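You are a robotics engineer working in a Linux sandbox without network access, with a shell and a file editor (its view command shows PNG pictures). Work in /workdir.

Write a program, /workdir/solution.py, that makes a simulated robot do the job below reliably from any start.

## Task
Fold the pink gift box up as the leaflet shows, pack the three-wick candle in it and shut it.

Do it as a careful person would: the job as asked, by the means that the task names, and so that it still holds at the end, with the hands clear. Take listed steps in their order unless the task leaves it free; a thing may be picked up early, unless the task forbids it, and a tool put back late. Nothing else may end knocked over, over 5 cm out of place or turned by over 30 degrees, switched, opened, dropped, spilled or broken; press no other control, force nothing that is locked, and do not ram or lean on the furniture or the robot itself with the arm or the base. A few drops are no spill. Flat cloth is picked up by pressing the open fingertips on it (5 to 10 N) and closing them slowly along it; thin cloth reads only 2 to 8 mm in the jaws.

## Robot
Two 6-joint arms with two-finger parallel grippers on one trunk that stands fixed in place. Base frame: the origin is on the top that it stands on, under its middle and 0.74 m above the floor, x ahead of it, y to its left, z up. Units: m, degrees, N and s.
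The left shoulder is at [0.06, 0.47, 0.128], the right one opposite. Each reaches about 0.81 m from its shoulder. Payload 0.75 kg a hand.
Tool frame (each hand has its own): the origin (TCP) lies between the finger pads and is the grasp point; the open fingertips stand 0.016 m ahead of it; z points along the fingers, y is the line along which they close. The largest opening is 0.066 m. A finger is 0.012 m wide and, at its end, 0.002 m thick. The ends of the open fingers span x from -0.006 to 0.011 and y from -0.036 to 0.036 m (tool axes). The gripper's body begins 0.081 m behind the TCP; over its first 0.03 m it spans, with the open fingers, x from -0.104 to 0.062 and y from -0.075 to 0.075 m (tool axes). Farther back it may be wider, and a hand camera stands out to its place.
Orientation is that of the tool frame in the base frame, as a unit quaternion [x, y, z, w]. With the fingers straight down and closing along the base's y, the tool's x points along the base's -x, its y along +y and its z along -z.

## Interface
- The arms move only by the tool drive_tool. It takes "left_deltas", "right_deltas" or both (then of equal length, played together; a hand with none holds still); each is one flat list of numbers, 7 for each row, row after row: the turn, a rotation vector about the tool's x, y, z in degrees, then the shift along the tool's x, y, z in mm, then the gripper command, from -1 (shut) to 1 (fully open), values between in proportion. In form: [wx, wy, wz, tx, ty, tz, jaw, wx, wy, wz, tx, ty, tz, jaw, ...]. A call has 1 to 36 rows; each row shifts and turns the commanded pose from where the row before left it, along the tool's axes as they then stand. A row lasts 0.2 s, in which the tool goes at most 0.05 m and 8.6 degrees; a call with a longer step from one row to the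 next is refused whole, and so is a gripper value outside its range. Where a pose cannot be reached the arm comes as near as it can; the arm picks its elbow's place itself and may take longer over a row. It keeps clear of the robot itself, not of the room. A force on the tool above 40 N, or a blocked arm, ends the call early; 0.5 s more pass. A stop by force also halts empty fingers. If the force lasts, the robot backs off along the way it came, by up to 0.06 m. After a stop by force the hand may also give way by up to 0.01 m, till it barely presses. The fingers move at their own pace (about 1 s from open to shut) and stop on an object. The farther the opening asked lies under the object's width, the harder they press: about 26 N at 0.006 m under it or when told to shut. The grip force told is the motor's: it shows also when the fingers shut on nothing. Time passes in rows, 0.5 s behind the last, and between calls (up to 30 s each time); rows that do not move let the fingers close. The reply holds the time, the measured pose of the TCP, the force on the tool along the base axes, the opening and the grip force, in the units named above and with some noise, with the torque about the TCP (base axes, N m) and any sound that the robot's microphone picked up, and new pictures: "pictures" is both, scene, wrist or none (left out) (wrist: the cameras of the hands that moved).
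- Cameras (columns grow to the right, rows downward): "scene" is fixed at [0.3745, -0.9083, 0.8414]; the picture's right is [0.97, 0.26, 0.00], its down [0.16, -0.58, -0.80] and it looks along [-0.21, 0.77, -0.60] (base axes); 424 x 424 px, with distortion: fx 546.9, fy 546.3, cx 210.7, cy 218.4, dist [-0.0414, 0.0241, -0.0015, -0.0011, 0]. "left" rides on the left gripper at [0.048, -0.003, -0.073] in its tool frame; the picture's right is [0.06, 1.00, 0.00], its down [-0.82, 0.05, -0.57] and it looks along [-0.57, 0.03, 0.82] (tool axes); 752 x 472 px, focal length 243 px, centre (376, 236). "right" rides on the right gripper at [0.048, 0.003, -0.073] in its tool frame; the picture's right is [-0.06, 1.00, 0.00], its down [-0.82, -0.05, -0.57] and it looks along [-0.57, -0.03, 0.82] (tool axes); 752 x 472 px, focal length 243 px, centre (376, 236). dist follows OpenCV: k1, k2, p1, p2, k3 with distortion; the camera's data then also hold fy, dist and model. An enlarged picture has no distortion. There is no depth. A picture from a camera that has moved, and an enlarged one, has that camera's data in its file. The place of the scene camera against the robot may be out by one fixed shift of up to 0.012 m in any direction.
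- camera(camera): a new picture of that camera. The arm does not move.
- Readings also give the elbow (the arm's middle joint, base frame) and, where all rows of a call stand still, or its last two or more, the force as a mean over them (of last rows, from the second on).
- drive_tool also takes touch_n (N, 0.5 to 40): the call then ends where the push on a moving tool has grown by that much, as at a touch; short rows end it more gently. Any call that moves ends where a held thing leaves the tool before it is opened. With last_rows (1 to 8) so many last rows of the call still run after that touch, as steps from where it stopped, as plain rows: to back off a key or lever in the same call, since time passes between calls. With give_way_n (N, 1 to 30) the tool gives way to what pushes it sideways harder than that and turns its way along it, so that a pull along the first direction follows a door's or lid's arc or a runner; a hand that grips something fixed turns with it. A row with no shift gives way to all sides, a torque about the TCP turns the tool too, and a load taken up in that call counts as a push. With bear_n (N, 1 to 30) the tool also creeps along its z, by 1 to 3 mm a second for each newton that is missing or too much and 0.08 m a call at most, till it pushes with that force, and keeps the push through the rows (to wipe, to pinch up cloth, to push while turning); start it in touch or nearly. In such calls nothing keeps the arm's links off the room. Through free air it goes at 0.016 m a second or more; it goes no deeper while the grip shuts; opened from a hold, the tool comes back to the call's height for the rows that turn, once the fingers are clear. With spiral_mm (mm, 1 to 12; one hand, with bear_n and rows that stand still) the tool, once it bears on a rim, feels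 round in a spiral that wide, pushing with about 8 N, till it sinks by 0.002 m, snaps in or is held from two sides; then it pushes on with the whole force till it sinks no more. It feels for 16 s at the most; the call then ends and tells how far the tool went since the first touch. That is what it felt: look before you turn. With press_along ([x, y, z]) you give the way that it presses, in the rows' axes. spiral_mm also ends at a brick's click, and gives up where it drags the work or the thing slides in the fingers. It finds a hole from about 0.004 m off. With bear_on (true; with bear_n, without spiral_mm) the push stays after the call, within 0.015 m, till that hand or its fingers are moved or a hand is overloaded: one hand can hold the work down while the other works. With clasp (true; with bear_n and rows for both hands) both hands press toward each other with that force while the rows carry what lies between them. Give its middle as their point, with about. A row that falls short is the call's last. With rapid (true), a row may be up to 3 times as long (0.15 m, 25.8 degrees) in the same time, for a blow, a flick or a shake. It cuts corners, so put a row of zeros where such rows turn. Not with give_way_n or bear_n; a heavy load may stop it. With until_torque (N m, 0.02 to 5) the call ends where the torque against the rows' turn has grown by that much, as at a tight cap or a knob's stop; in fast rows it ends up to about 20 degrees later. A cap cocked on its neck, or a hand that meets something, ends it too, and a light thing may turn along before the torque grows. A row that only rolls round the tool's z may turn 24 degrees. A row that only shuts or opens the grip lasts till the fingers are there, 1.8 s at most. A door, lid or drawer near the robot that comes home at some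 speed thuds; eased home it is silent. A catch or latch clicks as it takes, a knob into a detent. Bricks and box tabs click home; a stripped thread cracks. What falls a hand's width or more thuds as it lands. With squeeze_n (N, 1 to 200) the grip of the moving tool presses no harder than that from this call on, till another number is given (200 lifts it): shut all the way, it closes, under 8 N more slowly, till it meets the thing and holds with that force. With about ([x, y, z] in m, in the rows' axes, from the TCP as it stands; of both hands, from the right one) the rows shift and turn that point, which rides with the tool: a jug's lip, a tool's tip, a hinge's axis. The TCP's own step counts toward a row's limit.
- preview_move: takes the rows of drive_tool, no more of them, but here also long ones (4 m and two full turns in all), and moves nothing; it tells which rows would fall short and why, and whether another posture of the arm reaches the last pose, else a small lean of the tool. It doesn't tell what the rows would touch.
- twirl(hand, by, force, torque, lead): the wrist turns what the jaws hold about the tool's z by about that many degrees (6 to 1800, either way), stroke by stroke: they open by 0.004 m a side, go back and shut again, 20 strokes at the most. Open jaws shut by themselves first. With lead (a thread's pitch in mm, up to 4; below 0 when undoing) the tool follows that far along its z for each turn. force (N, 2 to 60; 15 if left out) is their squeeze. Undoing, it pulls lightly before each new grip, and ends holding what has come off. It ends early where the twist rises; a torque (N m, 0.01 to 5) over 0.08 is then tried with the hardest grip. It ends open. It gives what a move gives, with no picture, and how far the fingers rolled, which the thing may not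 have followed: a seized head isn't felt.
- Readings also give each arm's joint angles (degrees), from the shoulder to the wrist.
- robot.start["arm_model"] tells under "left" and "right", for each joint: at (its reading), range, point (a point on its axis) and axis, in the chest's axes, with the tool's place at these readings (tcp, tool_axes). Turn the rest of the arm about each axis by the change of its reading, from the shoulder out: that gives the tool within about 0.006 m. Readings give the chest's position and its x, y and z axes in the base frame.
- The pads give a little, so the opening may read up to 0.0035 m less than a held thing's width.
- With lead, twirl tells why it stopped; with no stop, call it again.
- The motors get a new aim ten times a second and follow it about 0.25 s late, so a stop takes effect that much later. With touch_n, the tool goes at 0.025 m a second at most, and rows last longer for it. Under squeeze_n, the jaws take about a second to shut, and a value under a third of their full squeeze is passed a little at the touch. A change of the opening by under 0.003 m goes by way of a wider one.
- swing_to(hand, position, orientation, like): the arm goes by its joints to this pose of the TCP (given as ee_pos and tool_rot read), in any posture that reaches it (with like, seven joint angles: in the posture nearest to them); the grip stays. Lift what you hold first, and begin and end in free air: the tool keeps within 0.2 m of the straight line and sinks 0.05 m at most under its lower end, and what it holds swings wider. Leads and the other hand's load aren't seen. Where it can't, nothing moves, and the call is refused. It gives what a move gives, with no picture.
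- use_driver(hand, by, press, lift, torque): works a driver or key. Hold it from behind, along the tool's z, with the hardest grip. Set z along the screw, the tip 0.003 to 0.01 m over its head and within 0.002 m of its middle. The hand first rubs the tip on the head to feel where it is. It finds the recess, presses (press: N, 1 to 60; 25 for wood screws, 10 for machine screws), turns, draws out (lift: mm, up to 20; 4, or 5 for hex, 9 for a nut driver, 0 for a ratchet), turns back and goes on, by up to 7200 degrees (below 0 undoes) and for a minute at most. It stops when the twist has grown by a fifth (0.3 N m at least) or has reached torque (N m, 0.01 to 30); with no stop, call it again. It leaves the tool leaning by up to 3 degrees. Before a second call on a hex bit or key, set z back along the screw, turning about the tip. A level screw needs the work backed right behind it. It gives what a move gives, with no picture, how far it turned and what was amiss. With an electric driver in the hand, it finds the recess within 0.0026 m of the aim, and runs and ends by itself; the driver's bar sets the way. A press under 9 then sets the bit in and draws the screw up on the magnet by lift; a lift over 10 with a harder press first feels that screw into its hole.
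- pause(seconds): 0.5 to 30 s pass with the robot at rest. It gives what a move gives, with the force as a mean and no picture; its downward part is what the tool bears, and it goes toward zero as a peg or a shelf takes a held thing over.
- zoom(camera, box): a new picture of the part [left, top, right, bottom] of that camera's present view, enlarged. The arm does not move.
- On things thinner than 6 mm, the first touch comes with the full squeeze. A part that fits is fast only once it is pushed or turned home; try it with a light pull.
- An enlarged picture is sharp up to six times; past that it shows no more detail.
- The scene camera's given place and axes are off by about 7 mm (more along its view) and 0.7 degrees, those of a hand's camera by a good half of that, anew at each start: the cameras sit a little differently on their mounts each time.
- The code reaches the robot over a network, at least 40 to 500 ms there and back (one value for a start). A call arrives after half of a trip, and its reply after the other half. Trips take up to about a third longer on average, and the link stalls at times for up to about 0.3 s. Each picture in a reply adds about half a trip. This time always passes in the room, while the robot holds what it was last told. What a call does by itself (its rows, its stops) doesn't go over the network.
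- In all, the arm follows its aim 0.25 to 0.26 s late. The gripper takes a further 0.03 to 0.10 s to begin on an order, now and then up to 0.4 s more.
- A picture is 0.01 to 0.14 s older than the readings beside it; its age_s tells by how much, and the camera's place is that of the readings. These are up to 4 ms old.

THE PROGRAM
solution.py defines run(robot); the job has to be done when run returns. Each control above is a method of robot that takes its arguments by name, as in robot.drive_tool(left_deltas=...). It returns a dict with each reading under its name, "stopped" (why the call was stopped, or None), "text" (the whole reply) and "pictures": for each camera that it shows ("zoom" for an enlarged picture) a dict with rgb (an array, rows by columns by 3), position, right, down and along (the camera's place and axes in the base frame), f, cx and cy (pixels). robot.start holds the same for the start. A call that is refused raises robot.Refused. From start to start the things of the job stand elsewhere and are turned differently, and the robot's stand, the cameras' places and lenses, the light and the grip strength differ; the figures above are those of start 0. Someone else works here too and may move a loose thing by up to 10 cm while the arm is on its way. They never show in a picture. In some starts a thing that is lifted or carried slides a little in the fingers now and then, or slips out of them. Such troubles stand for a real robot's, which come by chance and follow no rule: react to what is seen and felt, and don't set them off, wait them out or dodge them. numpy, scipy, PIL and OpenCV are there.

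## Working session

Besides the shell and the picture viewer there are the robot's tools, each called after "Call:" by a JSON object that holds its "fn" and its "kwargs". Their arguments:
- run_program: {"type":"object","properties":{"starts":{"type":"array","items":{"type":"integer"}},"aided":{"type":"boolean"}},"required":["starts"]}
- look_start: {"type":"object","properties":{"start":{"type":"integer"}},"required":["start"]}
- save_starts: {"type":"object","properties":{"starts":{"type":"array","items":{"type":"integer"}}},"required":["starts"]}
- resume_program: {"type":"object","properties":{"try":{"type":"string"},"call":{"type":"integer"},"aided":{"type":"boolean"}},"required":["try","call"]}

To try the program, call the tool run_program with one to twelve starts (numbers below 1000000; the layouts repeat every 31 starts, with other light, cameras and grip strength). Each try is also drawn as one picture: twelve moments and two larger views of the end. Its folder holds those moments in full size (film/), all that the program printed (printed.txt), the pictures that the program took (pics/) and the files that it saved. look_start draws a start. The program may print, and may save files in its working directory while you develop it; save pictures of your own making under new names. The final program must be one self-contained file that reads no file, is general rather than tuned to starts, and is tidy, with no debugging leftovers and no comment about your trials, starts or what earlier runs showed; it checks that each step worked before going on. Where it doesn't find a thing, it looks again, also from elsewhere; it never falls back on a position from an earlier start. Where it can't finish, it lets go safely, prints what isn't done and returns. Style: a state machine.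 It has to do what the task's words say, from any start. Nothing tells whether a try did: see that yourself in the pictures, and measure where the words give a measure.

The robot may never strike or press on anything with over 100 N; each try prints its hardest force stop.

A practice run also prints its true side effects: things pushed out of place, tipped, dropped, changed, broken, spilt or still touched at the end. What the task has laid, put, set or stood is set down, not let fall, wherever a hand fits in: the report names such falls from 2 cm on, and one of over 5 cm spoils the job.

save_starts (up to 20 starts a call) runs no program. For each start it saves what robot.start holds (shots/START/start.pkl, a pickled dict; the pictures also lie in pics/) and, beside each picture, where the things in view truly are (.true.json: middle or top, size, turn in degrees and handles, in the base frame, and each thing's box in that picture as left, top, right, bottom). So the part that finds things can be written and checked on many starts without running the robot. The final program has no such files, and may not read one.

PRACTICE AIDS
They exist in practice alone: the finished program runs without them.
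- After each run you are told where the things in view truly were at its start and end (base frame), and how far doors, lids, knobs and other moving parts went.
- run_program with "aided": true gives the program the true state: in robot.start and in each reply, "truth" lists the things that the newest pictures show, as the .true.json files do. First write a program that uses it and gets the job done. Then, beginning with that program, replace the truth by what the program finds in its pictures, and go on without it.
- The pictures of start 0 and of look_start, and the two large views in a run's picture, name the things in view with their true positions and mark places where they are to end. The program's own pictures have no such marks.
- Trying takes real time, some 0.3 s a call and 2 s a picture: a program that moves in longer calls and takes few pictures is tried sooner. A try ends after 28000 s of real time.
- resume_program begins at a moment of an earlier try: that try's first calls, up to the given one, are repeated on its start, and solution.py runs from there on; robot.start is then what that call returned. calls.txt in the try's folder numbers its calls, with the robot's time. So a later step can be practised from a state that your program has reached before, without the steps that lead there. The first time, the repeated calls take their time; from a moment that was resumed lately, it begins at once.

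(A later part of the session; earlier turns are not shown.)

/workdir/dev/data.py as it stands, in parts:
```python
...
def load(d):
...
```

Call:
{"fn": "run_program", "kwargs": {"starts": [237,238,239,240,241,242,243,244,245,246,247,248]}}

```text
start 237: the program ran to its end; ended at 932 s after 415 calls; force stops 0; side effects: none; picture: runs/107_start237/film.png
truly, at the start (base frame, m): pink gift box middle [0.222, -0.019, 0.002], turned 93.0 degrees; three-wick candle middle [0.216, 0.333, 0.017], turned 2.0 degrees; pink gift box inside top [0.218, -0.019, 0.003], turned 93.0 degrees; pink gift box front wall middle [0.303, -0.015, 0.002], turned to 0.0 degrees (shut 90.0, open 0.0); pink gift box left front ear middle [0.307, -0.123, 0.002], turned to -0.0 degrees (shut 90.0, open 0.0); pink gift box left outer wall middle [0.228, -0.134, 0.002], turned to -0.0 degrees (shut 90.0, open 0.0); pink gift box left wall top middle [0.229, -0.164, 0.002], turned to 0.0 degrees (shut 90.0, open 0.0); pink gift box right front ear middle [0.296, 0.093, 0.002], turned to -0.0 degrees (shut 90.0, open 0.0); pink gift box left inner wall middle [0.231, -0.193, 0.002], turned to 0.0 degrees (shut 90.0, open 0.0); pink gift box right inner wall middle [0.214, 0.155, 0.002], turned to 0.0 degrees (shut 90.0, open 0.0); pink gift box right outer wall middle [0.217, 0.096, 0.002], turned to -0.0 degrees (shut 90.0, open 0.0); pink gift box left back ear middle [0.149, -0.131, 0.002], turned to 0.0 degrees (shut 90.0, open 0.0); pink gift box back wall middle [0.142, -0.023, 0.002], turned to -0.0 degrees (shut 90.0, open 0.0); pink gift box right back ear middle [0.138, 0.086, 0.002], turned to 0.0 degrees (shut 90.0, open 0.0); pink gift box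 left lid wing middle [0.067, -0.123, 0.002], turned to 0.0 degrees (shut 90.0, open 0.0); pink gift box lid middle [0.063, -0.027, 0.002], turned to -0.0 degrees (shut 90.0, open 0.0)
truly, at the end (base frame, m): pink gift box left wall top middle [0.214, -0.09, 0.054], turned to 90.5 degrees (shut 90.0, open 0.0); pink gift box right wall top middle [0.214, 0.081, 0.054], turned to 89.7 degrees (shut 90.0, open 0.0); pink gift box left front ear middle [0.245, -0.09, 0.027], turned to 89.5 degrees (shut 90.0, open 0.0); pink gift box left outer wall middle [0.214, -0.093, 0.028], turned to 89.5 degrees (shut 90.0, open 0.0); pink gift box left lid wing middle [0.214, -0.082, 0.033], turned to 88.8 degrees (shut 90.0, open 0.0); pink gift box left inner wall middle [0.214, -0.086, 0.028], turned to 88.7 degrees (shut 90.0, open 0.0); pink gift box right front ear middle [0.245, 0.081, 0.027], turned to 89.5 degrees (shut 90.0, open 0.0); pink gift box right outer wall middle [0.214, 0.084, 0.028], turned to 89.5 degrees (shut 90.0, open 0.0); pink gift box right lid wing middle [0.214, 0.073, 0.033], turned to 88.8 degrees (shut 90.0, open 0.0); pink gift box right inner wall middle [0.214, 0.077, 0.028], turned to 89.5 degrees (shut 90.0, open 0.0); pink gift box lid middle [0.214, -0.005, 0.052], turned to 91.1 degrees (shut 90.0, open 0.0); pink gift box front wall middle [0.269, -0.005, 0.028], turned to 89.0 degrees (shut 90.0, open 0.0); pink gift box tuck flap middle [0.266, -0.005, 0.027], turned to 88.4 degrees (shut 90.0, open 0.0); pink gift box back wall middle [0.161, -0.005, 0.028], turned to 91.4 degrees (shut 90.0, open 0.0)
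truly, parts that move: pink gift box front wall turns from 90 (shut) to 0 (open) degrees: 0 at the start, -0.1 to 137.1 on the way, 89 at the end; pink gift box left front ear turns from 90 (shut) to 0 (open) degrees: -0 at the start, -26.7 to 166.7 on the way, 89.5 at the end; pink gift box left outer wall turns from 90 (shut) to 0 (open) degrees: -0 at the start, -0.1 to 90.5 on the way, 89.5 at the end; pink gift box left wall top turns from 90 (shut) to 0 (open) degrees: 0 at the start, 0 to 99.4 on the way, 90.5 at the end; pink gift box right front ear turns from 90 (shut) to 0 (open) degrees: -0 at the start, -1.6 to 166.9 on the way, 89.5 at the end; pink gift box left inner wall turns from 90 (shut) to 0 (open) degrees: 0 at the start, 0 to 101.9 on the way, 88.7 at the end; pink gift box right inner wall turns from 90 (shut) to 0 (open) degrees: 0 at the start, 0 to 104.4 on the way, 89.5 at the end; pink gift box right outer wall turns from 90 (shut) to 0 (open) degrees: -0 at the start, -0.4 to 90.5 on the way, 89.5 at the end
The candle is packed and the box is shut.

start 238: the program ran to its end; ended at 965 s after 416 calls; force stops 0; side effects: none; picture: runs/107_start238/film.png
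truly, at the start (base frame, m): pink gift box middle [0.158, -0.034, 0.002], turned 102.0 degrees; three-wick candle middle [0.103, 0.26, 0.017], turned -44.0 degrees; pink gift box inside top [0.154, -0.035, 0.003], turned 102.0 degrees; pink gift box front wall middle [0.236, -0.017, 0.002], turned to 0.0 degrees (shut 90.0, open 0.0); pink gift box left front ear middle [0.258, -0.124, 0.002], turned to -0.0 degrees (shut 90.0, open 0.0); pink gift box right front ear middle [0.213, 0.088, 0.002], turned to -0.0 degrees (shut 90.0, open 0.0); pink gift box left outer wall middle [0.182, -0.147, 0.002], turned to -0.0 degrees (shut 90.0, open 0.0); pink gift box left wall top middle [0.188, -0.176, 0.002], turned to 0.0 degrees (shut 90.0, open 0.0); pink gift box left inner wall middle [0.195, -0.204, 0.002], turned to 0.0 degrees (shut 90.0, open 0.0); pink gift box right outer wall middle [0.134, 0.078, 0.002], turned to -0.0 degrees (shut 90.0, open 0.0); pink gift box left back ear middle [0.103, -0.157, 0.002], turned to 0.0 degrees (shut 90.0, open 0.0); pink gift box back wall middle [0.079, -0.051, 0.002], turned to -0.0 degrees (shut 90.0, open 0.0); pink gift box left lid wing middle [0.021, -0.162, 0.002], turned to 0.0 degrees (shut 90.0, open 0.0); pink gift box lid middle [0.002, -0.068, 0.002], turned to -0.0 degrees (shut 90.0, open 0.0); pink gift box right lid wing middle [-0.019, 0.026, 0.002], turned to 0.0 degrees (shut 90.0, open 0.0)
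truly, at the end (base frame, m): pink gift box middle [0.214, -0.005, 0.001], turned 90.0 degrees; pink gift box left wall top middle [0.214, -0.09, 0.055], turned to 88.9 degrees (shut 90.0, open 0.0); pink gift box right wall top middle [0.215, 0.08, 0.054], turned to 90.2 degrees (shut 90.0, open 0.0); pink gift box left outer wall middle [0.214, -0.093, 0.028], turned to 89.5 degrees (shut 90.0, open 0.0); pink gift box right front ear middle [0.246, 0.08, 0.027], turned to 89.5 degrees (shut 90.0, open 0.0); pink gift box right outer wall middle [0.215, 0.084, 0.028], turned to 89.5 degrees (shut 90.0, open 0.0); pink gift box left lid wing middle [0.214, -0.082, 0.033], turned to 88.8 degrees (shut 90.0, open 0.0); pink gift box left inner wall middle [0.214, -0.086, 0.029], turned to 90.3 degrees (shut 90.0, open 0.0); pink gift box right lid wing middle [0.215, 0.073, 0.033], turned to 88.8 degrees (shut 90.0, open 0.0); pink gift box right inner wall middle [0.215, 0.077, 0.028], turned to 89.0 degrees (shut 90.0, open 0.0); pink gift box lid middle [0.214, -0.005, 0.052], turned to 91.1 degrees (shut 90.0, open 0.0); pink gift box front wall middle [0.269, -0.005, 0.028], turned to 89.0 degrees (shut 90.0, open 0.0); pink gift box tuck flap middle [0.266, -0.005, 0.027], turned to 88.4 degrees (shut 90.0, open 0.0); pink gift box back wall middle [0.161, -0.004, 0.028], turned to 91.4 degrees (shut 90.0, open 0.0)
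truly, parts that move: pink gift box front wall turns from 90 (shut) to 0 (open) degrees: 0 at the start, 0 to 136.8 on the way, 89 at the end; pink gift box left front ear turns from 90 (shut) to 0 (open) degrees: -0 at the start, -26.3 to 162 on the way, 89.5 at the end; pink gift box right front ear turns from 90 (shut) to 0 (open) degrees: -0 at the start, -1.5 to 170.9 on the way, 89.5 at the end; pink gift box left outer wall turns from 90 (shut) to 0 (open) degrees: -0 at the start, -0.1 to 90.5 on the way, 89.5 at the end; pink gift box left wall top turns from 90 (shut) to 0 (open) degrees: 0 at the start, 0 to 98.6 on the way, 88.9 at the end; pink gift box left inner wall turns from 90 (shut) to 0 (open) degrees: 0 at the start, 0 to 105.2 on the way, 90.3 at the end; pink gift box right outer wall turns from 90 (shut) to 0 (open) degrees: -0 at the start, -0.5 to 90.5 on the way, 89.5 at the end; pink gift box left back ear turns from 90 (shut) to 0 (open) degrees: 0 at the start, -33.6 to 160.4 on the way, 89.5 at the end
The candle is packed and the box is shut.

start 239: the program ran to its end; ended at 847 s after 401 calls; force stops 0; side effects: none; picture: runs/107_start239/film.png
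truly, at the start (base frame, m): pink gift box middle [0.162, -0.007, 0.002], turned 92.0 degrees; three-wick candle middle [0.167, 0.255, 0.019], turned -115.0 degrees; pink gift box inside top [0.158, -0.007, 0.003], turned 92.0 degrees; pink gift box front wall middle [0.242, -0.005, 0.002], turned to 0.0 degrees (shut 90.0, open 0.0); pink gift box right front ear middle [0.238, 0.104, 0.002], turned to -0.0 degrees (shut 90.0, open 0.0); pink gift box left front ear middle [0.245, -0.113, 0.002], turned to -0.0 degrees (shut 90.0, open 0.0); pink gift box right outer wall middle [0.159, 0.108, 0.002], turned to 0.0 degrees (shut 90.0, open 0.0); pink gift box right wall top middle [0.158, 0.137, 0.002], turned to -0.0 degrees (shut 90.0, open 0.0); pink gift box left outer wall middle [0.166, -0.122, 0.002], turned to -0.0 degrees (shut 90.0, open 0.0); pink gift box right inner wall middle [0.157, 0.167, 0.002], turned to -0.0 degrees (shut 90.0, open 0.0); pink gift box left wall top middle [0.167, -0.152, 0.002], turned to 0.0 degrees (shut 90.0, open 0.0); pink gift box back wall middle [0.082, -0.01, 0.002], turned to -0.0 degrees (shut 90.0, open 0.0); pink gift box right back ear middle [0.08, 0.099, 0.002], turned to -0.0 degrees (shut 90.0, open 0.0); pink gift box left inner wall middle [0.168, -0.181, 0.002], turned to 0.0 degrees (shut 90.0, open 0.0); pink gift box left back ear middle [0.086, -0.118, 0.002], turned to 0.0 degrees (shut 90.0, open 0.0); pink gift box lid middle [0.003, -0.012, 0.002], turned to -0.0 degrees (shut 90.0, open 0.0)
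truly, at the end (base frame, m): pink gift box middle [0.212, -0.006, 0.001], turned 91.0 degrees; pink gift box left wall top middle [0.213, -0.091, 0.054], turned to 89.5 degrees (shut 90.0, open 0.0); pink gift box right wall top middle [0.211, 0.079, 0.055], turned to 88.2 degrees (shut 90.0, open 0.0); pink gift box left outer wall middle [0.213, -0.095, 0.028], turned to 89.5 degrees (shut 90.0, open 0.0); pink gift box left lid wing middle [0.213, -0.083, 0.033], turned to 88.8 degrees (shut 90.0, open 0.0); pink gift box left inner wall middle [0.213, -0.087, 0.028], turned to 89.7 degrees (shut 90.0, open 0.0); pink gift box right outer wall middle [0.211, 0.083, 0.028], turned to 89.5 degrees (shut 90.0, open 0.0); pink gift box right lid wing middle [0.211, 0.071, 0.033], turned to 88.8 degrees (shut 90.0, open 0.0); pink gift box right inner wall middle [0.211, 0.075, 0.029], turned to 91.0 degrees (shut 90.0, open 0.0); pink gift box lid middle [0.212, -0.006, 0.052], turned to 91.1 degrees (shut 90.0, open 0.0); pink gift box front wall middle [0.266, -0.005, 0.028], turned to 89.0 degrees (shut 90.0, open 0.0); pink gift box back wall middle [0.159, -0.006, 0.028], turned to 91.4 degrees (shut 90.0, open 0.0)
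truly, parts that move: pink gift box front wall turns from 90 (shut) to 0 (open) degrees: 0 at the start, 0 to 137.8 on the way, 89 at the end; pink gift box right front ear turns from 90 (shut) to 0 (open) degrees: -0 at the start, -2.2 to 165.5 on the way, 89.5 at the end; pink gift box left front ear turns from 90 (shut) to 0 (open) degrees: -0 at the start, -26 to 166 on the way, 89.5 at the end; pink gift box right outer wall turns from 90 (shut) to 0 (open) degrees: 0 at the start, 0 to 90.5 on the way, 89.5 at the end; pink gift box right wall top turns from 90 (shut) to 0 (open) degrees: -0 at the start, -0 to 98.1 on the way, 88.2 at the end; pink gift box left outer wall turns from 90 (shut) to 0 (open) degrees: -0 at the start, -0 to 90.5 on the way, 89.5 at the end; pink gift box right inner wall turns from 90 (shut) to 0 (open) degrees: -0 at the start, -0 to 109.3 on the way, 91 at the end; pink gift box left wall top turns from 90 (shut) to 0 (open) degrees: 0 at the start, 0 to 98.2 on the way, 89.5 at the end
The candle is packed and the box is shut.

start 240: the program ran to its end; ended at 833 s after 404 calls; force stops 0; side effects: none; picture: runs/107_start240/film.png
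truly, at the start (base frame, m): pink gift box middle [0.185, 0.036, 0.002], turned 67.0 degrees; three-wick candle middle [0.176, 0.242, 0.019], turned -173.0 degrees; pink gift box inside top [0.181, 0.038, 0.003], turned 67.0 degrees; pink gift box right inner wall middle [0.253, 0.196, 0.002], turned to -0.0 degrees (shut 90.0, open 0.0); pink gift box right wall top middle [0.242, 0.169, 0.002], turned to -0.0 degrees (shut 90.0, open 0.0); pink gift box right outer wall middle [0.23, 0.142, 0.002], turned to -0.0 degrees (shut 90.0, open 0.0); pink gift box right front ear middle [0.3, 0.104, 0.002], turned to -0.0 degrees (shut 90.0, open 0.0); pink gift box right back ear middle [0.155, 0.167, 0.002], turned to 0.0 degrees (shut 90.0, open 0.0); pink gift box front wall middle [0.258, 0.004, 0.002], turned to -0.0 degrees (shut 90.0, open 0.0); pink gift box back wall middle [0.111, 0.068, 0.002], turned to 0.0 degrees (shut 90.0, open 0.0); pink gift box lid middle [0.038, 0.099, 0.002], turned to -0.0 degrees (shut 90.0, open 0.0)
truly, at the end (base frame, m): pink gift box middle [0.216, -0.008, 0.001], turned 90.0 degrees; pink gift box left wall top middle [0.215, -0.093, 0.055], turned to 89.0 degrees (shut 90.0, open 0.0); pink gift box right wall top middle [0.216, 0.078, 0.055], turned to 89.4 degrees (shut 90.0, open 0.0); pink gift box left outer wall middle [0.215, -0.096, 0.028], turned to 89.5 degrees (shut 90.0, open 0.0); pink gift box left lid wing middle [0.215, -0.085, 0.033], turned to 88.8 degrees (shut 90.0, open 0.0); pink gift box left inner wall middle [0.215, -0.089, 0.029], turned to 90.2 degrees (shut 90.0, open 0.0); pink gift box right front ear middle [0.246, 0.078, 0.027], turned to 89.5 degrees (shut 90.0, open 0.0); pink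 gift box right outer wall middle [0.216, 0.081, 0.028], turned to 89.5 degrees (shut 90.0, open 0.0); pink gift box right lid wing middle [0.215, 0.07, 0.033], turned to 88.8 degrees (shut 90.0, open 0.0); pink gift box right inner wall middle [0.216, 0.074, 0.029], turned to 89.9 degrees (shut 90.0, open 0.0); pink gift box lid middle [0.215, -0.008, 0.052], turned to 91.1 degrees (shut 90.0, open 0.0); pink gift box front wall middle [0.27, -0.008, 0.028], turned to 89.0 degrees (shut 90.0, open 0.0); pink gift box tuck flap middle [0.267, -0.008, 0.027], turned to 88.4 degrees (shut 90.0, open 0.0); pink gift box back wall middle [0.162, -0.007, 0.028], turned to 91.4 degrees (shut 90.0, open 0.0)
truly, parts that move: pink gift box right inner wall turns from 90 (shut) to 0 (open) degrees: -0 at the start, -0 to 106.1 on the way, 89.9 at the end; pink gift box right wall top turns from 90 (shut) to 0 (open) degrees: -0 at the start, -0.1 to 98.4 on the way, 89.4 at the end; pink gift box right outer wall turns from 90 (shut) to 0 (open) degrees: -0 at the start, -0.1 to 90.5 on the way, 89.5 at the end; pink gift box right front ear turns from 90 (shut) to 0 (open) degrees: -0 at the start, -2.4 to 167.5 on the way, 89.5 at the end; pink gift box right back ear turns from 90 (shut) to 0 (open) degrees: 0 at the start, -33.7 to 152.4 on the way, 89.5 at the end; pink gift box front wall turns from 90 (shut) to 0 (open) degrees: -0 at the start, -0 to 137.8 on the way, 89 at the end; pink gift box back wall turns from 90 (shut) to 0 (open) degrees: 0 at the start, 0 to 151.7 on the way, 91.4 at the end; pink gift box lid turns from 90 (shut) to 0 (open) degrees: -0 at the start, -3.8 to 91.2 on the way, 91.1 at the end
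The candle is packed and the box is shut.

start 241: the program ran to its end; ended at 856 s after 406 calls; force stops 0; side effects: none; picture: runs/107_start241/film.png
truly, at the start (base frame, m): pink gift box middle [0.15, 0.039, 0.002], turned 110.0 degrees; three-wick candle middle [0.134, 0.284, 0.019], turned 50.0 degrees; pink gift box inside top [0.146, 0.038, 0.003], turned 110.0 degrees; pink gift box right front ear middle [0.187, 0.168, 0.002], turned to -0.0 degrees (shut 90.0, open 0.0); pink gift box right inner wall middle [0.091, 0.203, 0.002], turned to -0.0 degrees (shut 90.0, open 0.0); pink gift box right wall top middle [0.101, 0.175, 0.002], turned to -0.0 degrees (shut 90.0, open 0.0); pink gift box right outer wall middle [0.111, 0.147, 0.002], turned to 0.0 degrees (shut 90.0, open 0.0); pink gift box left inner wall middle [0.209, -0.125, 0.002], turned to -0.0 degrees (shut 90.0, open 0.0); pink gift box front wall middle [0.225, 0.066, 0.002], turned to 0.0 degrees (shut 90.0, open 0.0)
truly, at the end (base frame, m): pink gift box middle [0.211, -0.004, 0.001], turned 90.0 degrees; pink gift box left wall top middle [0.211, -0.09, 0.055], turned to 89.1 degrees (shut 90.0, open 0.0); pink gift box right wall top middle [0.211, 0.081, 0.055], turned to 88.6 degrees (shut 90.0, open 0.0); pink gift box left outer wall middle [0.211, -0.093, 0.028], turned to 89.5 degrees (shut 90.0, open 0.0); pink gift box left lid wing middle [0.211, -0.082, 0.033], turned to 88.8 degrees (shut 90.0, open 0.0); pink gift box left inner wall middle [0.211, -0.086, 0.029], turned to 90.1 degrees (shut 90.0, open 0.0); pink gift box right outer wall middle [0.211, 0.084, 0.028], turned to 89.5 degrees (shut 90.0, open 0.0); pink gift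 box right front ear middle [0.242, 0.081, 0.027], turned to 89.5 degrees (shut 90.0, open 0.0); pink gift box right lid wing middle [0.211, 0.073, 0.033], turned to 88.8 degrees (shut 90.0, open 0.0); pink gift box right inner wall middle [0.211, 0.077, 0.029], turned to 90.6 degrees (shut 90.0, open 0.0); pink gift box lid middle [0.211, -0.004, 0.052], turned to 91.1 degrees (shut 90.0, open 0.0); pink gift box front wall middle [0.266, -0.004, 0.028], turned to 89.0 degrees (shut 90.0, open 0.0); pink gift box tuck flap middle [0.263, -0.004, 0.027], turned to 88.4 degrees (shut 90.0, open 0.0); pink gift box back wall middle [0.158, -0.004, 0.028], turned to 91.4 degrees (shut 90.0, open 0.0)
truly, parts that move: pink gift box right front ear turns from 90 (shut) to 0 (open) degrees: -0 at the start, -1.7 to 167.1 on the way, 89.5 at the end; pink gift box right inner wall turns from 90 (shut) to 0 (open) degrees: -0 at the start, -0 to 108.6 on the way, 90.6 at the end; pink gift box right wall top turns from 90 (shut) to 0 (open) degrees: -0 at the start, -0 to 98.4 on the way, 88.6 at the end; pink gift box right outer wall turns from 90 (shut) to 0 (open) degrees: 0 at the start, -0.8 to 90.5 on the way, 89.5 at the end; pink gift box left inner wall turns from 90 (shut) to 0 (open) degrees: -0 at the start, -0 to 109.2 on the way, 90.1 at the end; pink gift box front wall turns from 90 (shut) to 0 (open) degrees: 0 at the start, 0 to 137.2 on the way, 89 at the end; pink gift box right back ear turns from 90 (shut) to 0 (open) degrees: -0 at the start, -35.7 to 156.2 on the way, 89.5 at the end; pink gift box left front ear turns from 90 (shut) to 0 (open) degrees: 0 at the start, -26.3 to 163.7 on the way, 89.5 at the end
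The candle is packed and the box is shut.

start 242: the program ran to its end; ended at 811 s after 413 calls; force stops 0; side effects: none; picture: runs/107_start242/film.png
truly, at the start (base frame, m): pink gift box middle [0.215, 0.042, 0.002], turned 95.0 degrees; three-wick candle middle [0.182, 0.259, 0.019], turned 90.0 degrees; pink gift box inside top [0.211, 0.042, 0.003], turned 95.0 degrees; pink gift box front wall middle [0.295, 0.05, 0.002], turned to -0.0 degrees (shut 90.0, open 0.0); pink gift box left front ear middle [0.304, -0.058, 0.002], turned to -0.0 degrees (shut 90.0, open 0.0); pink gift box left outer wall middle [0.226, -0.072, 0.002], turned to -0.0 degrees (shut 90.0, open 0.0); pink gift box left wall top middle [0.229, -0.102, 0.002], turned to -0.0 degrees (shut 90.0, open 0.0); pink gift box left inner wall middle [0.231, -0.131, 0.002], turned to -0.0 degrees (shut 90.0, open 0.0); pink gift box right front ear middle [0.284, 0.158, 0.002], turned to -0.0 degrees (shut 90.0, open 0.0); pink gift box back wall middle [0.135, 0.034, 0.002], turned to 0.0 degrees (shut 90.0, open 0.0); pink gift box left back ear middle [0.146, -0.073, 0.002], turned to 0.0 degrees (shut 90.0, open 0.0); pink gift box right outer wall middle [0.204, 0.157, 0.002], turned to 0.0 degrees (shut 90.0, open 0.0); pink gift box right wall top middle [0.201, 0.186, 0.002], turned to -0.0 degrees (shut 90.0, open 0.0); pink gift box right back ear middle [0.126, 0.143, 0.002], turned to 0.0 degrees (shut 90.0, open 0.0); pink gift box right inner wall middle [0.199, 0.215, 0.002], turned to -0.0 degrees (shut 90.0, open 0.0); pink gift box lid middle [0.056, 0.027, 0.002], turned to -0.0 degrees (shut 90.0, open 0.0)
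truly, at the end (base frame, m): pink gift box middle [0.214, -0.006, 0.001], turned 89.0 degrees; pink gift box left wall top middle [0.213, -0.091, 0.055], turned to 89.3 degrees (shut 90.0, open 0.0); pink gift box right wall top middle [0.215, 0.079, 0.055], turned to 88.5 degrees (shut 90.0, open 0.0); pink gift box left outer wall middle [0.213, -0.094, 0.028], turned to 89.5 degrees (shut 90.0, open 0.0); pink gift box left lid wing middle [0.213, -0.083, 0.033], turned to 88.8 degrees (shut 90.0, open 0.0); pink gift box left inner wall middle [0.213, -0.087, 0.029], turned to 89.9 degrees (shut 90.0, open 0.0); pink gift box right outer wall middle [0.215, 0.083, 0.028], turned to 89.5 degrees (shut 90.0, open 0.0); pink gift box right front ear middle [0.246, 0.079, 0.027], turned to 89.5 degrees (shut 90.0, open 0.0); pink gift box right lid wing middle [0.215, 0.072, 0.033], turned to 88.8 degrees (shut 90.0, open 0.0); pink gift box right inner wall middle [0.215, 0.076, 0.029], turned to 90.7 degrees (shut 90.0, open 0.0); pink gift box lid middle [0.214, -0.006, 0.052], turned to 91.1 degrees (shut 90.0, open 0.0); pink gift box front wall middle [0.268, -0.006, 0.028], turned to 89.0 degrees (shut 90.0, open 0.0); pink gift box tuck flap middle [0.265, -0.006, 0.027], turned to 88.4 degrees (shut 90.0, open 0.0); pink gift box back wall middle [0.161, -0.005, 0.028], turned to 91.4 degrees (shut 90.0, open 0.0)
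truly, parts that move: pink gift box front wall turns from 90 (shut) to 0 (open) degrees: -0 at the start, -0 to 137.4 on the way, 89 at the end; pink gift box left front ear turns from 90 (shut) to 0 (open) degrees: -0 at the start, -26.2 to 164.4 on the way, 89.5 at the end; pink gift box left outer wall turns from 90 (shut) to 0 (open) degrees: -0 at the start, -0.1 to 90.5 on the way, 89.5 at the end; pink gift box left wall top turns from 90 (shut) to 0 (open) degrees: -0 at the start, -0 to 98.6 on the way, 89.3 at the end; pink gift box left inner wall turns from 90 (shut) to 0 (open) degrees: -0 at the start, -0 to 101.9 on the way, 89.9 at the end; pink gift box right front ear turns from 90 (shut) to 0 (open) degrees: -0 at the start, -1.8 to 165 on the way, 89.5 at the end; pink gift box back wall turns from 90 (shut) to 0 (open) degrees: 0 at the start, 0 to 151.6 on the way, 91.4 at the end; pink gift box left back ear turns from 90 (shut) to 0 (open) degrees: 0 at the start, -34.3 to 160.2 on the way, 89.5 at the end
The candle is packed and the box is shut.

start 243: the program ran to its end; ended at 950 s after 427 calls; force stops 0; side effects: none; picture: runs/107_start243/film.png
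truly, at the start (base frame, m): pink gift box middle [0.195, -0.021, 0.002], turned 90.0 degrees; three-wick candle middle [0.094, 0.303, 0.017], turned 126.0 degrees; pink gift box inside top [0.191, -0.021, 0.003], turned 90.0 degrees; pink gift box right inner wall middle [0.196, 0.153, 0.002], turned to 0.0 degrees (shut 90.0, open 0.0); pink gift box right wall top middle [0.196, 0.124, 0.002], turned to 0.0 degrees (shut 90.0, open 0.0); pink gift box right front ear middle [0.275, 0.087, 0.002], turned to -0.0 degrees (shut 90.0, open 0.0); pink gift box right outer wall middle [0.196, 0.094, 0.002], turned to -0.0 degrees (shut 90.0, open 0.0); pink gift box left inner wall middle [0.195, -0.195, 0.002], turned to 0.0 degrees (shut 90.0, open 0.0); pink gift box front wall middle [0.276, -0.021, 0.002], turned to 0.0 degrees (shut 90.0, open 0.0); pink gift box left front ear middle [0.274, -0.13, 0.002], turned to -0.0 degrees (shut 90.0, open 0.0); pink gift box left wall top middle [0.195, -0.166, 0.002], turned to 0.0 degrees (shut 90.0, open 0.0); pink gift box left outer wall middle [0.195, -0.136, 0.002], turned to -0.0 degrees (shut 90.0, open 0.0)
truly, at the end (base frame, m): pink gift box middle [0.215, -0.002, 0.001], turned 90.0 degrees; pink gift box left wall top middle [0.215, -0.087, 0.055], turned to 89.2 degrees (shut 90.0, open 0.0); pink gift box right wall top middle [0.215, 0.083, 0.055], turned to 88.4 degrees (shut 90.0, open 0.0); pink gift box left outer wall middle [0.215, -0.091, 0.028], turned to 89.5 degrees (shut 90.0, open 0.0); pink gift box right outer wall middle [0.215, 0.087, 0.028], turned to 89.5 degrees (shut 90.0, open 0.0); pink gift box right front ear middle [0.246, 0.083, 0.027], turned to 89.5 degrees (shut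 90.0, open 0.0); pink gift box left lid wing middle [0.215, -0.079, 0.033], turned to 88.8 degrees (shut 90.0, open 0.0); pink gift box left inner wall middle [0.215, -0.083, 0.029], turned to 90.1 degrees (shut 90.0, open 0.0); pink gift box right lid wing middle [0.215, 0.075, 0.033], turned to 88.8 degrees (shut 90.0, open 0.0); pink gift box right inner wall middle [0.215, 0.079, 0.029], turned to 90.8 degrees (shut 90.0, open 0.0); pink gift box lid middle [0.215, -0.002, 0.052], turned to 91.1 degrees (shut 90.0, open 0.0); pink gift box front wall middle [0.269, -0.002, 0.028], turned to 89.0 degrees (shut 90.0, open 0.0); pink gift box tuck flap middle [0.266, -0.002, 0.027], turned to 88.4 degrees (shut 90.0, open 0.0); pink gift box back wall middle [0.162, -0.002, 0.028], turned to 91.4 degrees (shut 90.0, open 0.0)
truly, parts that move: pink gift box right inner wall turns from 90 (shut) to 0 (open) degrees: 0 at the start, -0.1 to 106.5 on the way, 90.8 at the end; pink gift box right wall top turns from 90 (shut) to 0 (open) degrees: 0 at the start, 0 to 98.4 on the way, 88.4 at the end; pink gift box right front ear turns from 90 (shut) to 0 (open) degrees: -0 at the start, -2.5 to 167.8 on the way, 89.5 at the end; pink gift box right outer wall turns from 90 (shut) to 0 (open) degrees: -0 at the start, -0.1 to 90.5 on the way, 89.5 at the end; pink gift box left inner wall turns from 90 (shut) to 0 (open) degrees: 0 at the start, 0 to 104.7 on the way, 90.1 at the end; pink gift box front wall turns from 90 (shut) to 0 (open) degrees: 0 at the start, 0 to 137.6 on the way, 89 at the end; pink gift box left front ear turns from 90 (shut) to 0 (open) degrees: -0 at the start, -26 to 164.5 on the way, 89.5 at the end; pink gift box left wall top turns from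 90 (shut) to 0 (open) degrees: 0 at the start, 0 to 99.1 on the way, 89.2 at the end
The candle is packed and the box is shut.

start 244: the program ran to its end; ended at 781 s after 385 calls; force stops 1, the hardest at 40 N; side effects: none; picture: runs/107_start244/film.png
truly, at the start (base frame, m): pink gift box middle [0.218, -0.014, 0.002], turned 109.0 degrees; three-wick candle middle [0.097, 0.295, 0.017], turned -116.0 degrees; pink gift box inside top [0.214, -0.015, 0.003], turned 109.0 degrees; pink gift box front wall middle [0.294, 0.012, 0.002], turned to 0.0 degrees (shut 90.0, open 0.0); pink gift box left front ear middle [0.328, -0.091, 0.002], turned to -0.0 degrees (shut 90.0, open 0.0); pink gift box right front ear middle [0.257, 0.115, 0.002], turned to -0.0 degrees (shut 90.0, open 0.0); pink gift box left outer wall middle [0.255, -0.122, 0.002], turned to -0.0 degrees (shut 90.0, open 0.0); pink gift box right outer wall middle [0.18, 0.095, 0.002], turned to -0.0 degrees (shut 90.0, open 0.0); pink gift box back wall middle [0.141, -0.04, 0.002], turned to -0.0 degrees (shut 90.0, open 0.0); pink gift box left wall top middle [0.265, -0.151, 0.002], turned to 0.0 degrees (shut 90.0, open 0.0); pink gift box right wall top middle [0.171, 0.123, 0.002], turned to 0.0 degrees (shut 90.0, open 0.0); pink gift box left inner wall middle [0.274, -0.178, 0.002], turned to 0.0 degrees (shut 90.0, open 0.0); pink gift box left back ear middle [0.178, -0.142, 0.002], turned to 0.0 degrees (shut 90.0, open 0.0); pink gift box right back ear middle [0.108, 0.063, 0.002], turned to 0.0 degrees (shut 90.0, open 0.0); pink gift box right inner wall middle [0.161, 0.151, 0.002], turned to 0.0 degrees (shut 90.0, open 0.0); pink gift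 box lid middle [0.067, -0.065, 0.002], turned to -0.0 degrees (shut 90.0, open 0.0)
truly, at the end (base frame, m): pink gift box middle [0.219, -0.003, 0.001], turned 88.0 degrees; pink gift box left wall top middle [0.217, -0.088, 0.054], turned to 90.5 degrees (shut 90.0, open 0.0); pink gift box right wall top middle [0.222, 0.082, 0.055], turned to 89.4 degrees (shut 90.0, open 0.0); pink gift box left outer wall middle [0.217, -0.092, 0.028], turned to 89.5 degrees (shut 90.0, open 0.0); pink gift box left lid wing middle [0.217, -0.081, 0.033], turned to 88.8 degrees (shut 90.0, open 0.0); pink gift box left inner wall middle [0.217, -0.085, 0.028], turned to 88.7 degrees (shut 90.0, open 0.0); pink gift box right outer wall middle [0.222, 0.085, 0.028], turned to 89.5 degrees (shut 90.0, open 0.0); pink gift box right front ear middle [0.252, 0.081, 0.027], turned to 89.5 degrees (shut 90.0, open 0.0); pink gift box right lid wing middle [0.221, 0.074, 0.033], turned to 88.8 degrees (shut 90.0, open 0.0); pink gift box right inner wall middle [0.221, 0.078, 0.029], turned to 89.8 degrees (shut 90.0, open 0.0); pink gift box lid middle [0.219, -0.003, 0.052], turned to 91.1 degrees (shut 90.0, open 0.0); pink gift box front wall middle [0.274, -0.005, 0.028], turned to 89.0 degrees (shut 90.0, open 0.0); pink gift box tuck flap middle [0.271, -0.005, 0.027], turned to 88.4 degrees (shut 90.0, open 0.0); pink gift box back wall middle [0.166, -0.002, 0.028], turned to 91.4 degrees (shut 90.0, open 0.0)
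truly, parts that move: pink gift box front wall turns from 90 (shut) to 0 (open) degrees: 0 at the start, 0 to 137.7 on the way, 89 at the end; pink gift box left front ear turns from 90 (shut) to 0 (open) degrees: -0 at the start, -25.8 to 164.7 on the way, 89.5 at the end; pink gift box right front ear turns from 90 (shut) to 0 (open) degrees: -0 at the start, -2.4 to 164 on the way, 89.5 at the end; pink gift box left outer wall turns from 90 (shut) to 0 (open) degrees: -0 at the start, -0.1 to 90.5 on the way, 89.5 at the end; pink gift box right outer wall turns from 90 (shut) to 0 (open) degrees: -0 at the start, -0.4 to 90.5 on the way, 89.5 at the end; pink gift box back wall turns from 90 (shut) to 0 (open) degrees: -0 at the start, -0 to 151.9 on the way, 91.4 at the end; pink gift box left wall top turns from 90 (shut) to 0 (open) degrees: 0 at the start, 0 to 98.9 on the way, 90.5 at the end; pink gift box right wall top turns from 90 (shut) to 0 (open) degrees: 0 at the start, 0 to 98.6 on the way, 89.4 at the end
The candle is packed and the box is shut.

start 245: the program ran to its end; ended at 925 s after 407 calls; force stops 0; side effects: none; picture: runs/107_start245/film.png
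truly, at the start (base frame, m): pink gift box middle [0.157, -0.032, 0.002], turned 92.0 degrees; three-wick candle middle [0.111, 0.262, 0.017], turned 37.0 degrees; pink gift box inside top [0.153, -0.032, 0.003], turned 92.0 degrees; pink gift box front wall middle [0.237, -0.03, 0.002], turned to 0.0 degrees (shut 90.0, open 0.0); pink gift box left front ear middle [0.239, -0.138, 0.002], turned to -0.0 degrees (shut 90.0, open 0.0); pink gift box right front ear middle [0.233, 0.079, 0.002], turned to -0.0 degrees (shut 90.0, open 0.0); pink gift box left outer wall middle [0.16, -0.147, 0.002], turned to -0.0 degrees (shut 90.0, open 0.0); pink gift box right outer wall middle [0.154, 0.083, 0.002], turned to -0.0 degrees (shut 90.0, open 0.0); pink gift box left wall top middle [0.161, -0.177, 0.002], turned to 0.0 degrees (shut 90.0, open 0.0); pink gift box right wall top middle [0.153, 0.113, 0.002], turned to 0.0 degrees (shut 90.0, open 0.0); pink gift box left inner wall middle [0.162, -0.206, 0.002], turned to 0.0 degrees (shut 90.0, open 0.0); pink gift box right inner wall middle [0.152, 0.142, 0.002], turned to 0.0 degrees (shut 90.0, open 0.0); pink gift box back wall middle [0.076, -0.034, 0.002], turned to -0.0 degrees (shut 90.0, open 0.0); pink gift box left back ear middle [0.081, -0.143, 0.002], turned to 0.0 degrees (shut 90.0, open 0.0); pink gift box right back ear middle [0.075, 0.074, 0.002], turned to 0.0 degrees (shut 90.0, open 0.0); pink gift box lid middle [-0.003, -0.036, 0.002], turned to -0.0 degrees (shut 90.0, open 0.0)
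truly, at the end (base frame, m): pink gift box middle [0.221, -0.007, 0.001], turned 89.0 degrees; pink gift box left wall top middle [0.22, -0.092, 0.054], turned to 90.6 degrees (shut 90.0, open 0.0); pink gift box right wall top middle [0.223, 0.079, 0.054], turned to 89.8 degrees (shut 90.0, open 0.0); pink gift box left outer wall middle [0.22, -0.095, 0.028], turned to 89.5 degrees (shut 90.0, open 0.0); pink gift box left lid wing middle [0.22, -0.084, 0.033], turned to 88.8 degrees (shut 90.0, open 0.0); pink gift box left inner wall middle [0.22, -0.088, 0.028], turned to 88.6 degrees (shut 90.0, open 0.0); pink gift box right outer wall middle [0.223, 0.082, 0.028], turned to 89.5 degrees (shut 90.0, open 0.0); pink gift box right lid wing middle [0.223, 0.071, 0.033], turned to 88.8 degrees (shut 90.0, open 0.0); pink gift box right inner wall middle [0.223, 0.075, 0.028], turned to 89.5 degrees (shut 90.0, open 0.0); pink gift box lid middle [0.221, -0.007, 0.052], turned to 91.1 degrees (shut 90.0, open 0.0); pink gift box front wall middle [0.276, -0.008, 0.028], turned to 89.0 degrees (shut 90.0, open 0.0); pink gift box tuck flap middle [0.273, -0.008, 0.027], turned to 88.4 degrees (shut 90.0, open 0.0); pink gift box back wall middle [0.168, -0.006, 0.028], turned to 91.4 degrees (shut 90.0, open 0.0)
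truly, parts that move: pink gift box front wall turns from 90 (shut) to 0 (open) degrees: 0 at the start, 0 to 137.5 on the way, 89 at the end; pink gift box left front ear turns from 90 (shut) to 0 (open) degrees: -0 at the start, -25.8 to 169 on the way, 89.5 at the end; pink gift box right front ear turns from 90 (shut) to 0 (open) degrees: -0 at the start, -2 to 166.5 on the way, 89.5 at the end; pink gift box left outer wall turns from 90 (shut) to 0 (open) degrees: -0 at the start, -0.1 to 90.5 on the way, 89.5 at the end; pink gift box right outer wall turns from 90 (shut) to 0 (open) degrees: -0 at the start, -0.6 to 90.5 on the way, 89.5 at the end; pink gift box left wall top turns from 90 (shut) to 0 (open) degrees: 0 at the start, 0 to 99.1 on the way, 90.6 at the end; pink gift box right wall top turns from 90 (shut) to 0 (open) degrees: 0 at the start, 0 to 99.1 on the way, 89.8 at the end; pink gift box left inner wall turns from 90 (shut) to 0 (open) degrees: 0 at the start, 0 to 100.5 on the way, 88.6 at the end
The candle is packed and the box is shut.

start 246: the program ran to its end; ended at 829 s after 404 calls; force stops 0; side effects: none; picture: runs/107_start246/film.png
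truly, at the start (base frame, m): pink gift box middle [0.222, -0.014, 0.002], turned 89.0 degrees; three-wick candle middle [0.108, 0.269, 0.017], turned 28.0 degrees; pink gift box inside top [0.218, -0.014, 0.003], turned 89.0 degrees; pink gift box front wall middle [0.302, -0.014, 0.002], turned to 0.0 degrees (shut 90.0, open 0.0); pink gift box left front ear middle [0.3, -0.123, 0.002], turned to -0.0 degrees (shut 90.0, open 0.0); pink gift box left outer wall middle [0.22, -0.129, 0.002], turned to -0.0 degrees (shut 90.0, open 0.0); pink gift box left wall top middle [0.22, -0.158, 0.002], turned to 0.0 degrees (shut 90.0, open 0.0); pink gift box right front ear middle [0.302, 0.094, 0.002], turned to -0.0 degrees (shut 90.0, open 0.0); pink gift box left inner wall middle [0.22, -0.188, 0.002], turned to 0.0 degrees (shut 90.0, open 0.0); pink gift box right outer wall middle [0.223, 0.101, 0.002], turned to -0.0 degrees (shut 90.0, open 0.0); pink gift box back wall middle [0.141, -0.013, 0.002], turned to -0.0 degrees (shut 90.0, open 0.0); pink gift box left back ear middle [0.141, -0.121, 0.002], turned to 0.0 degrees (shut 90.0, open 0.0); pink gift box right wall top middle [0.223, 0.131, 0.002], turned to 0.0 degrees (shut 90.0, open 0.0); pink gift box right inner wall middle [0.223, 0.161, 0.002], turned to 0.0 degrees (shut 90.0, open 0.0); pink gift box right back ear middle [0.143, 0.096, 0.002], turned to 0.0 degrees (shut 90.0, open 0.0); pink gift box lid middle [0.062, -0.012, 0.002], turned to -0.0 degrees (shut 90.0, open 0.0)
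truly, at the end (base frame, m): pink gift box middle [0.221, -0.003, 0.001], turned 89.0 degrees; pink gift box left wall top middle [0.219, -0.088, 0.055], turned to 89.1 degrees (shut 90.0, open 0.0); pink gift box right wall top middle [0.223, 0.082, 0.055], turned to 86.9 degrees (shut 90.0, open 0.0); pink gift box left front ear middle [0.25, -0.089, 0.027], turned to 89.5 degrees (shut 90.0, open 0.0); pink gift box left outer wall middle [0.219, -0.091, 0.028], turned to 89.5 degrees (shut 90.0, open 0.0); pink gift box right outer wall middle [0.223, 0.086, 0.028], turned to 89.5 degrees (shut 90.0, open 0.0); pink gift box left lid wing middle [0.219, -0.08, 0.033], turned to 88.8 degrees (shut 90.0, open 0.0); pink gift box left inner wall middle [0.219, -0.084, 0.029], turned to 90.1 degrees (shut 90.0, open 0.0); pink gift box right lid wing middle [0.223, 0.075, 0.033], turned to 88.9 degrees (shut 90.0, open 0.0); pink gift box right inner wall middle [0.223, 0.079, 0.029], turned to 92.3 degrees (shut 90.0, open 0.0); pink gift box lid middle [0.221, -0.003, 0.052], turned to 91.1 degrees (shut 90.0, open 0.0); pink gift box front wall middle [0.276, -0.004, 0.028], turned to 89.0 degrees (shut 90.0, open 0.0); pink gift box tuck flap middle [0.273, -0.004, 0.027], turned to 88.4 degrees (shut 90.0, open 0.0); pink gift box back wall middle [0.168, -0.001, 0.028], turned to 91.4 degrees (shut 90.0, open 0.0)
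truly, parts that move: pink gift box front wall turns from 90 (shut) to 0 (open) degrees: 0 at the start, 0 to 137.1 on the way, 89 at the end; pink gift box left front ear turns from 90 (shut) to 0 (open) degrees: -0 at the start, -26 to 164.3 on the way, 89.5 at the end; pink gift box left outer wall turns from 90 (shut) to 0 (open) degrees: -0 at the start, -0.1 to 90.5 on the way, 89.5 at the end; pink gift box left wall top turns from 90 (shut) to 0 (open) degrees: 0 at the start, 0 to 98.3 on the way, 89.1 at the end; pink gift box right front ear turns from 90 (shut) to 0 (open) degrees: -0 at the start, -1.6 to 170.4 on the way, 89.5 at the end; pink gift box left inner wall turns from 90 (shut) to 0 (open) degrees: 0 at the start, -0.1 to 106.9 on the way, 90.1 at the end; pink gift box right outer wall turns from 90 (shut) to 0 (open) degrees: -0 at the start, -0.1 to 90.5 on the way, 89.5 at the end; pink gift box back wall turns from 90 (shut) to 0 (open) degrees: -0 at the start, -0 to 151.5 on the way, 91.4 at the end
The candle is packed and the box is shut.

start 247: the program ran to its end; ended at 862 s after 432 calls; force stops 0; side effects: none; picture: runs/107_start247/film.png
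truly, at the start (base frame, m): pink gift box middle [0.161, -0.074, 0.002], turned 87.0 degrees; three-wick candle middle [0.099, 0.256, 0.017], turned -150.0 degrees; pink gift box inside top [0.157, -0.074, 0.003], turned 87.0 degrees; pink gift box front wall middle [0.241, -0.079, 0.002], turned to 0.0 degrees (shut 90.0, open 0.0); pink gift box right front ear middle [0.247, 0.029, 0.002], turned to -0.0 degrees (shut 90.0, open 0.0); pink gift box left front ear middle [0.234, -0.187, 0.002], turned to -0.0 degrees (shut 90.0, open 0.0); pink gift box right inner wall middle [0.172, 0.099, 0.002], turned to 0.0 degrees (shut 90.0, open 0.0); pink gift box right wall top middle [0.17, 0.07, 0.002], turned to 0.0 degrees (shut 90.0, open 0.0); pink gift box right outer wall middle [0.168, 0.04, 0.002], turned to -0.0 degrees (shut 90.0, open 0.0); pink gift box left outer wall middle [0.154, -0.189, 0.002], turned to -0.0 degrees (shut 90.0, open 0.0); pink gift box left wall top middle [0.153, -0.219, 0.002], turned to 0.0 degrees (shut 90.0, open 0.0); pink gift box left inner wall middle [0.151, -0.248, 0.002], turned to 0.0 degrees (shut 90.0, open 0.0); pink gift box back wall middle [0.081, -0.07, 0.002], turned to -0.0 degrees (shut 90.0, open 0.0); pink gift box left back ear middle [0.076, -0.178, 0.002], turned to 0.0 degrees (shut 90.0, open 0.0); pink gift box right lid wing middle [0.007, 0.031, 0.002], turned to 0.0 degrees (shut 90.0, open 0.0); pink gift box lid middle [0.002, -0.065, 0.002], turned to -0.0 degrees (shut 90.0, open 0.0)
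truly, at the end (base frame, m): pink gift box middle [0.216, -0.007, 0.001], turned 91.0 degrees; pink gift box left wall top middle [0.217, -0.092, 0.054], turned to 89.6 degrees (shut 90.0, open 0.0); pink gift box right wall top middle [0.214, 0.079, 0.055], turned to 88.4 degrees (shut 90.0, open 0.0); pink gift box left front ear middle [0.248, -0.091, 0.027], turned to 89.5 degrees (shut 90.0, open 0.0); pink gift box left outer wall middle [0.217, -0.095, 0.028], turned to 89.5 degrees (shut 90.0, open 0.0); pink gift box left lid wing middle [0.217, -0.084, 0.033], turned to 88.8 degrees (shut 90.0, open 0.0); pink gift box left inner wall middle [0.217, -0.088, 0.028], turned to 89.7 degrees (shut 90.0, open 0.0); pink gift box right front ear middle [0.245, 0.079, 0.027], turned to 89.5 degrees (shut 90.0, open 0.0); pink gift box right outer wall middle [0.214, 0.082, 0.028], turned to 89.5 degrees (shut 90.0, open 0.0); pink gift box right lid wing middle [0.214, 0.071, 0.033], turned to 88.8 degrees (shut 90.0, open 0.0); pink gift box right inner wall middle [0.214, 0.075, 0.029], turned to 90.8 degrees (shut 90.0, open 0.0); pink gift box lid middle [0.216, -0.007, 0.052], turned to 91.1 degrees (shut 90.0, open 0.0); pink gift box front wall middle [0.27, -0.005, 0.028], turned to 89.0 degrees (shut 90.0, open 0.0); pink gift box tuck flap middle [0.267, -0.006, 0.027], turned to 88.4 degrees (shut 90.0, open 0.0); pink gift box back wall middle [0.162, -0.008, 0.028], turned to 91.4 degrees (shut 90.0, open 0.0)
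truly, parts that move: pink gift box front wall turns from 90 (shut) to 0 (open) degrees: 0 at the start, -0.1 to 137.3 on the way, 89 at the end; pink gift box right front ear turns from 90 (shut) to 0 (open) degrees: -0 at the start, -1.9 to 170.5 on the way, 89.5 at the end; pink gift box left front ear turns from 90 (shut) to 0 (open) degrees: -0 at the start, -26.2 to 169.2 on the way, 89.5 at the end; pink gift box right inner wall turns from 90 (shut) to 0 (open) degrees: 0 at the start, 0 to 108.8 on the way, 90.8 at the end; pink gift box right wall top turns from 90 (shut) to 0 (open) degrees: 0 at the start, 0 to 98.1 on the way, 88.4 at the end; pink gift box right outer wall turns from 90 (shut) to 0 (open) degrees: -0 at the start, -0.1 to 90.5 on the way, 89.5 at the end; pink gift box left outer wall turns from 90 (shut) to 0 (open) degrees: -0 at the start, -0.1 to 90.5 on the way, 89.5 at the end; pink gift box left wall top turns from 90 (shut) to 0 (open) degrees: 0 at the start, 0 to 98.8 on the way, 89.6 at the end
pack_candle: the candle has slid in the fingers
The candle is packed and the box is shut.

start 248: the program ran to its end; ended at 810 s after 407 calls; force stops 0; side effects: none; picture: runs/107_start248/film.png
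truly, at the start (base frame, m): pink gift box middle [0.174, -0.029, 0.002], turned 104.0 degrees; three-wick candle middle [0.165, 0.278, 0.017], turned 38.0 degrees; pink gift box inside top [0.17, -0.03, 0.003], turned 104.0 degrees; pink gift box left front ear middle [0.276, -0.116, 0.002], turned to -0.0 degrees (shut 90.0, open 0.0); pink gift box front wall middle [0.251, -0.01, 0.002], turned to 0.0 degrees (shut 90.0, open 0.0); pink gift box left outer wall middle [0.201, -0.141, 0.002], turned to -0.0 degrees (shut 90.0, open 0.0); pink gift box right front ear middle [0.225, 0.095, 0.002], turned to -0.0 degrees (shut 90.0, open 0.0); pink gift box left wall top middle [0.208, -0.17, 0.002], turned to 0.0 degrees (shut 90.0, open 0.0); pink gift box left inner wall middle [0.215, -0.199, 0.002], turned to 0.0 degrees (shut 90.0, open 0.0); pink gift box right outer wall middle [0.146, 0.082, 0.002], turned to -0.0 degrees (shut 90.0, open 0.0); pink gift box left back ear middle [0.122, -0.154, 0.002], turned to 0.0 degrees (shut 90.0, open 0.0); pink gift box back wall middle [0.095, -0.049, 0.002], turned to -0.0 degrees (shut 90.0, open 0.0); pink gift box right wall top middle [0.139, 0.111, 0.002], turned to 0.0 degrees (shut 90.0, open 0.0); pink gift box right inner wall middle [0.132, 0.14, 0.002], turned to 0.0 degrees (shut 90.0, open 0.0); pink gift box right back ear middle [0.071, 0.057, 0.002], turned to 0.0 degrees (shut 90.0, open 0.0); pink gift box left lid wing middle [0.041, -0.161, 0.002], turned to 0.0 degrees (shut 90.0, open 0.0)
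truly, at the end (base frame, m): pink gift box middle [0.218, -0.002, 0.001], turned 90.0 degrees; pink gift box left wall top middle [0.218, -0.087, 0.054], turned to 90.3 degrees (shut 90.0, open 0.0); pink gift box right wall top middle [0.219, 0.083, 0.055], turned to 88.9 degrees (shut 90.0, open 0.0); pink gift box left outer wall middle [0.218, -0.09, 0.028], turned to 89.5 degrees (shut 90.0, open 0.0); pink gift box right outer wall middle [0.219, 0.087, 0.028], turned to 89.5 degrees (shut 90.0, open 0.0); pink gift box right front ear middle [0.25, 0.083, 0.027], turned to 89.5 degrees (shut 90.0, open 0.0); pink gift box left lid wing middle [0.218, -0.079, 0.033], turned to 88.8 degrees (shut 90.0, open 0.0); pink gift box left inner wall middle [0.218, -0.083, 0.028], turned to 88.9 degrees (shut 90.0, open 0.0); pink gift box right lid wing middle [0.219, 0.075, 0.033], turned to 88.8 degrees (shut 90.0, open 0.0); pink gift box right inner wall middle [0.219, 0.079, 0.029], turned to 90.3 degrees (shut 90.0, open 0.0); pink gift box lid middle [0.218, -0.002, 0.052], turned to 91.1 degrees (shut 90.0, open 0.0); pink gift box front wall middle [0.273, -0.002, 0.028], turned to 89.0 degrees (shut 90.0, open 0.0); pink gift box tuck flap middle [0.27, -0.002, 0.027], turned to 88.4 degrees (shut 90.0, open 0.0)
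truly, parts that move: pink gift box left front ear turns from 90 (shut) to 0 (open) degrees: -0 at the start, -26.4 to 163.9 on the way, 89.5 at the end; pink gift box front wall turns from 90 (shut) to 0 (open) degrees: 0 at the start, 0 to 137.8 on the way, 89 at the end; pink gift box left outer wall turns from 90 (shut) to 0 (open) degrees: -0 at the start, -0.1 to 90.5 on the way, 89.5 at the end; pink gift box right front ear turns from 90 (shut) to 0 (open) degrees: -0 at the start, -2 to 166.3 on the way, 89.5 at the end; pink gift box left wall top turns from 90 (shut) to 0 (open) degrees: 0 at the start, 0 to 99.2 on the way, 90.3 at the end; pink gift box left inner wall turns from 90 (shut) to 0 (open) degrees: 0 at the start, -0.1 to 109.8 on the way, 88.9 at the end; pink gift box right outer wall turns from 90 (shut) to 0 (open) degrees: -0 at the start, -0.2 to 90.5 on the way, 89.5 at the end; pink gift box left back ear turns from 90 (shut) to 0 (open) degrees: 0 at the start, -43.8 to 158.1 on the way, 89.5 at the end
The candle is packed and the box is shut.
```

```bash
cd /workdir; cat > dev/ends.py <<'E'
"ends.py RUN : for each start, the left hand's camera over the packed box, and the right one at the end"
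import sys,glob,json
import numpy as np
from PIL import Image, ImageDraw
ds=sorted(glob.glob(f'/workdir/runs/{sys.argv[1]}_*')); W=212
im=Image.new('RGB',(W*6,W*((len(ds)+2)//3)))
def pos(f):
    j=json.load(open(f[:-3]+'json')); return np.array(j.get('position') or j['camera']['position'])
for k,d in enumerate(ds):
    over=[f for f in sorted(glob.glob(d+'/pics/*_left.png')) if abs(pos(f)[1])<.075 and pos(f)[2]<.22 and .19<pos(f)[0]<.275]
    last=sorted(glob.glob(d+'/pics/*_right.png'))[-1]
    for j,(f,c) in enumerate(((over[-1],(226,40,526,340)),(last,(300,50,540,290)))):
        a=Image.open(f).convert('RGB').crop(c).resize((W,W)); ImageDraw.Draw(a).text((2,2),d[-3:]+' '+f.split('/')[-1][:3],fill=(255,255,0))
        im.paste(a,((k%3*2+j)*W,k//3*W))
im.save('/workdir/pics/ends.png')
E
python3 dev/ends.py 107; tail -n 5 runs/107_*/printed.txt | grep -v '^$' | grep -v 'is packed' | grep -B1 -v '==>'; grep -v 's \(drive_tool\|swing_to\|zoom\|preview_move\)$' runs/107_start244/calls.txt | head; ls runs/107_start244
```

```text
==> runs/107_start247/printed.txt <==
pack_candle: the candle has slid in the fingers
calls.txt
film
film.png
pics
printed.txt
solution.py
```

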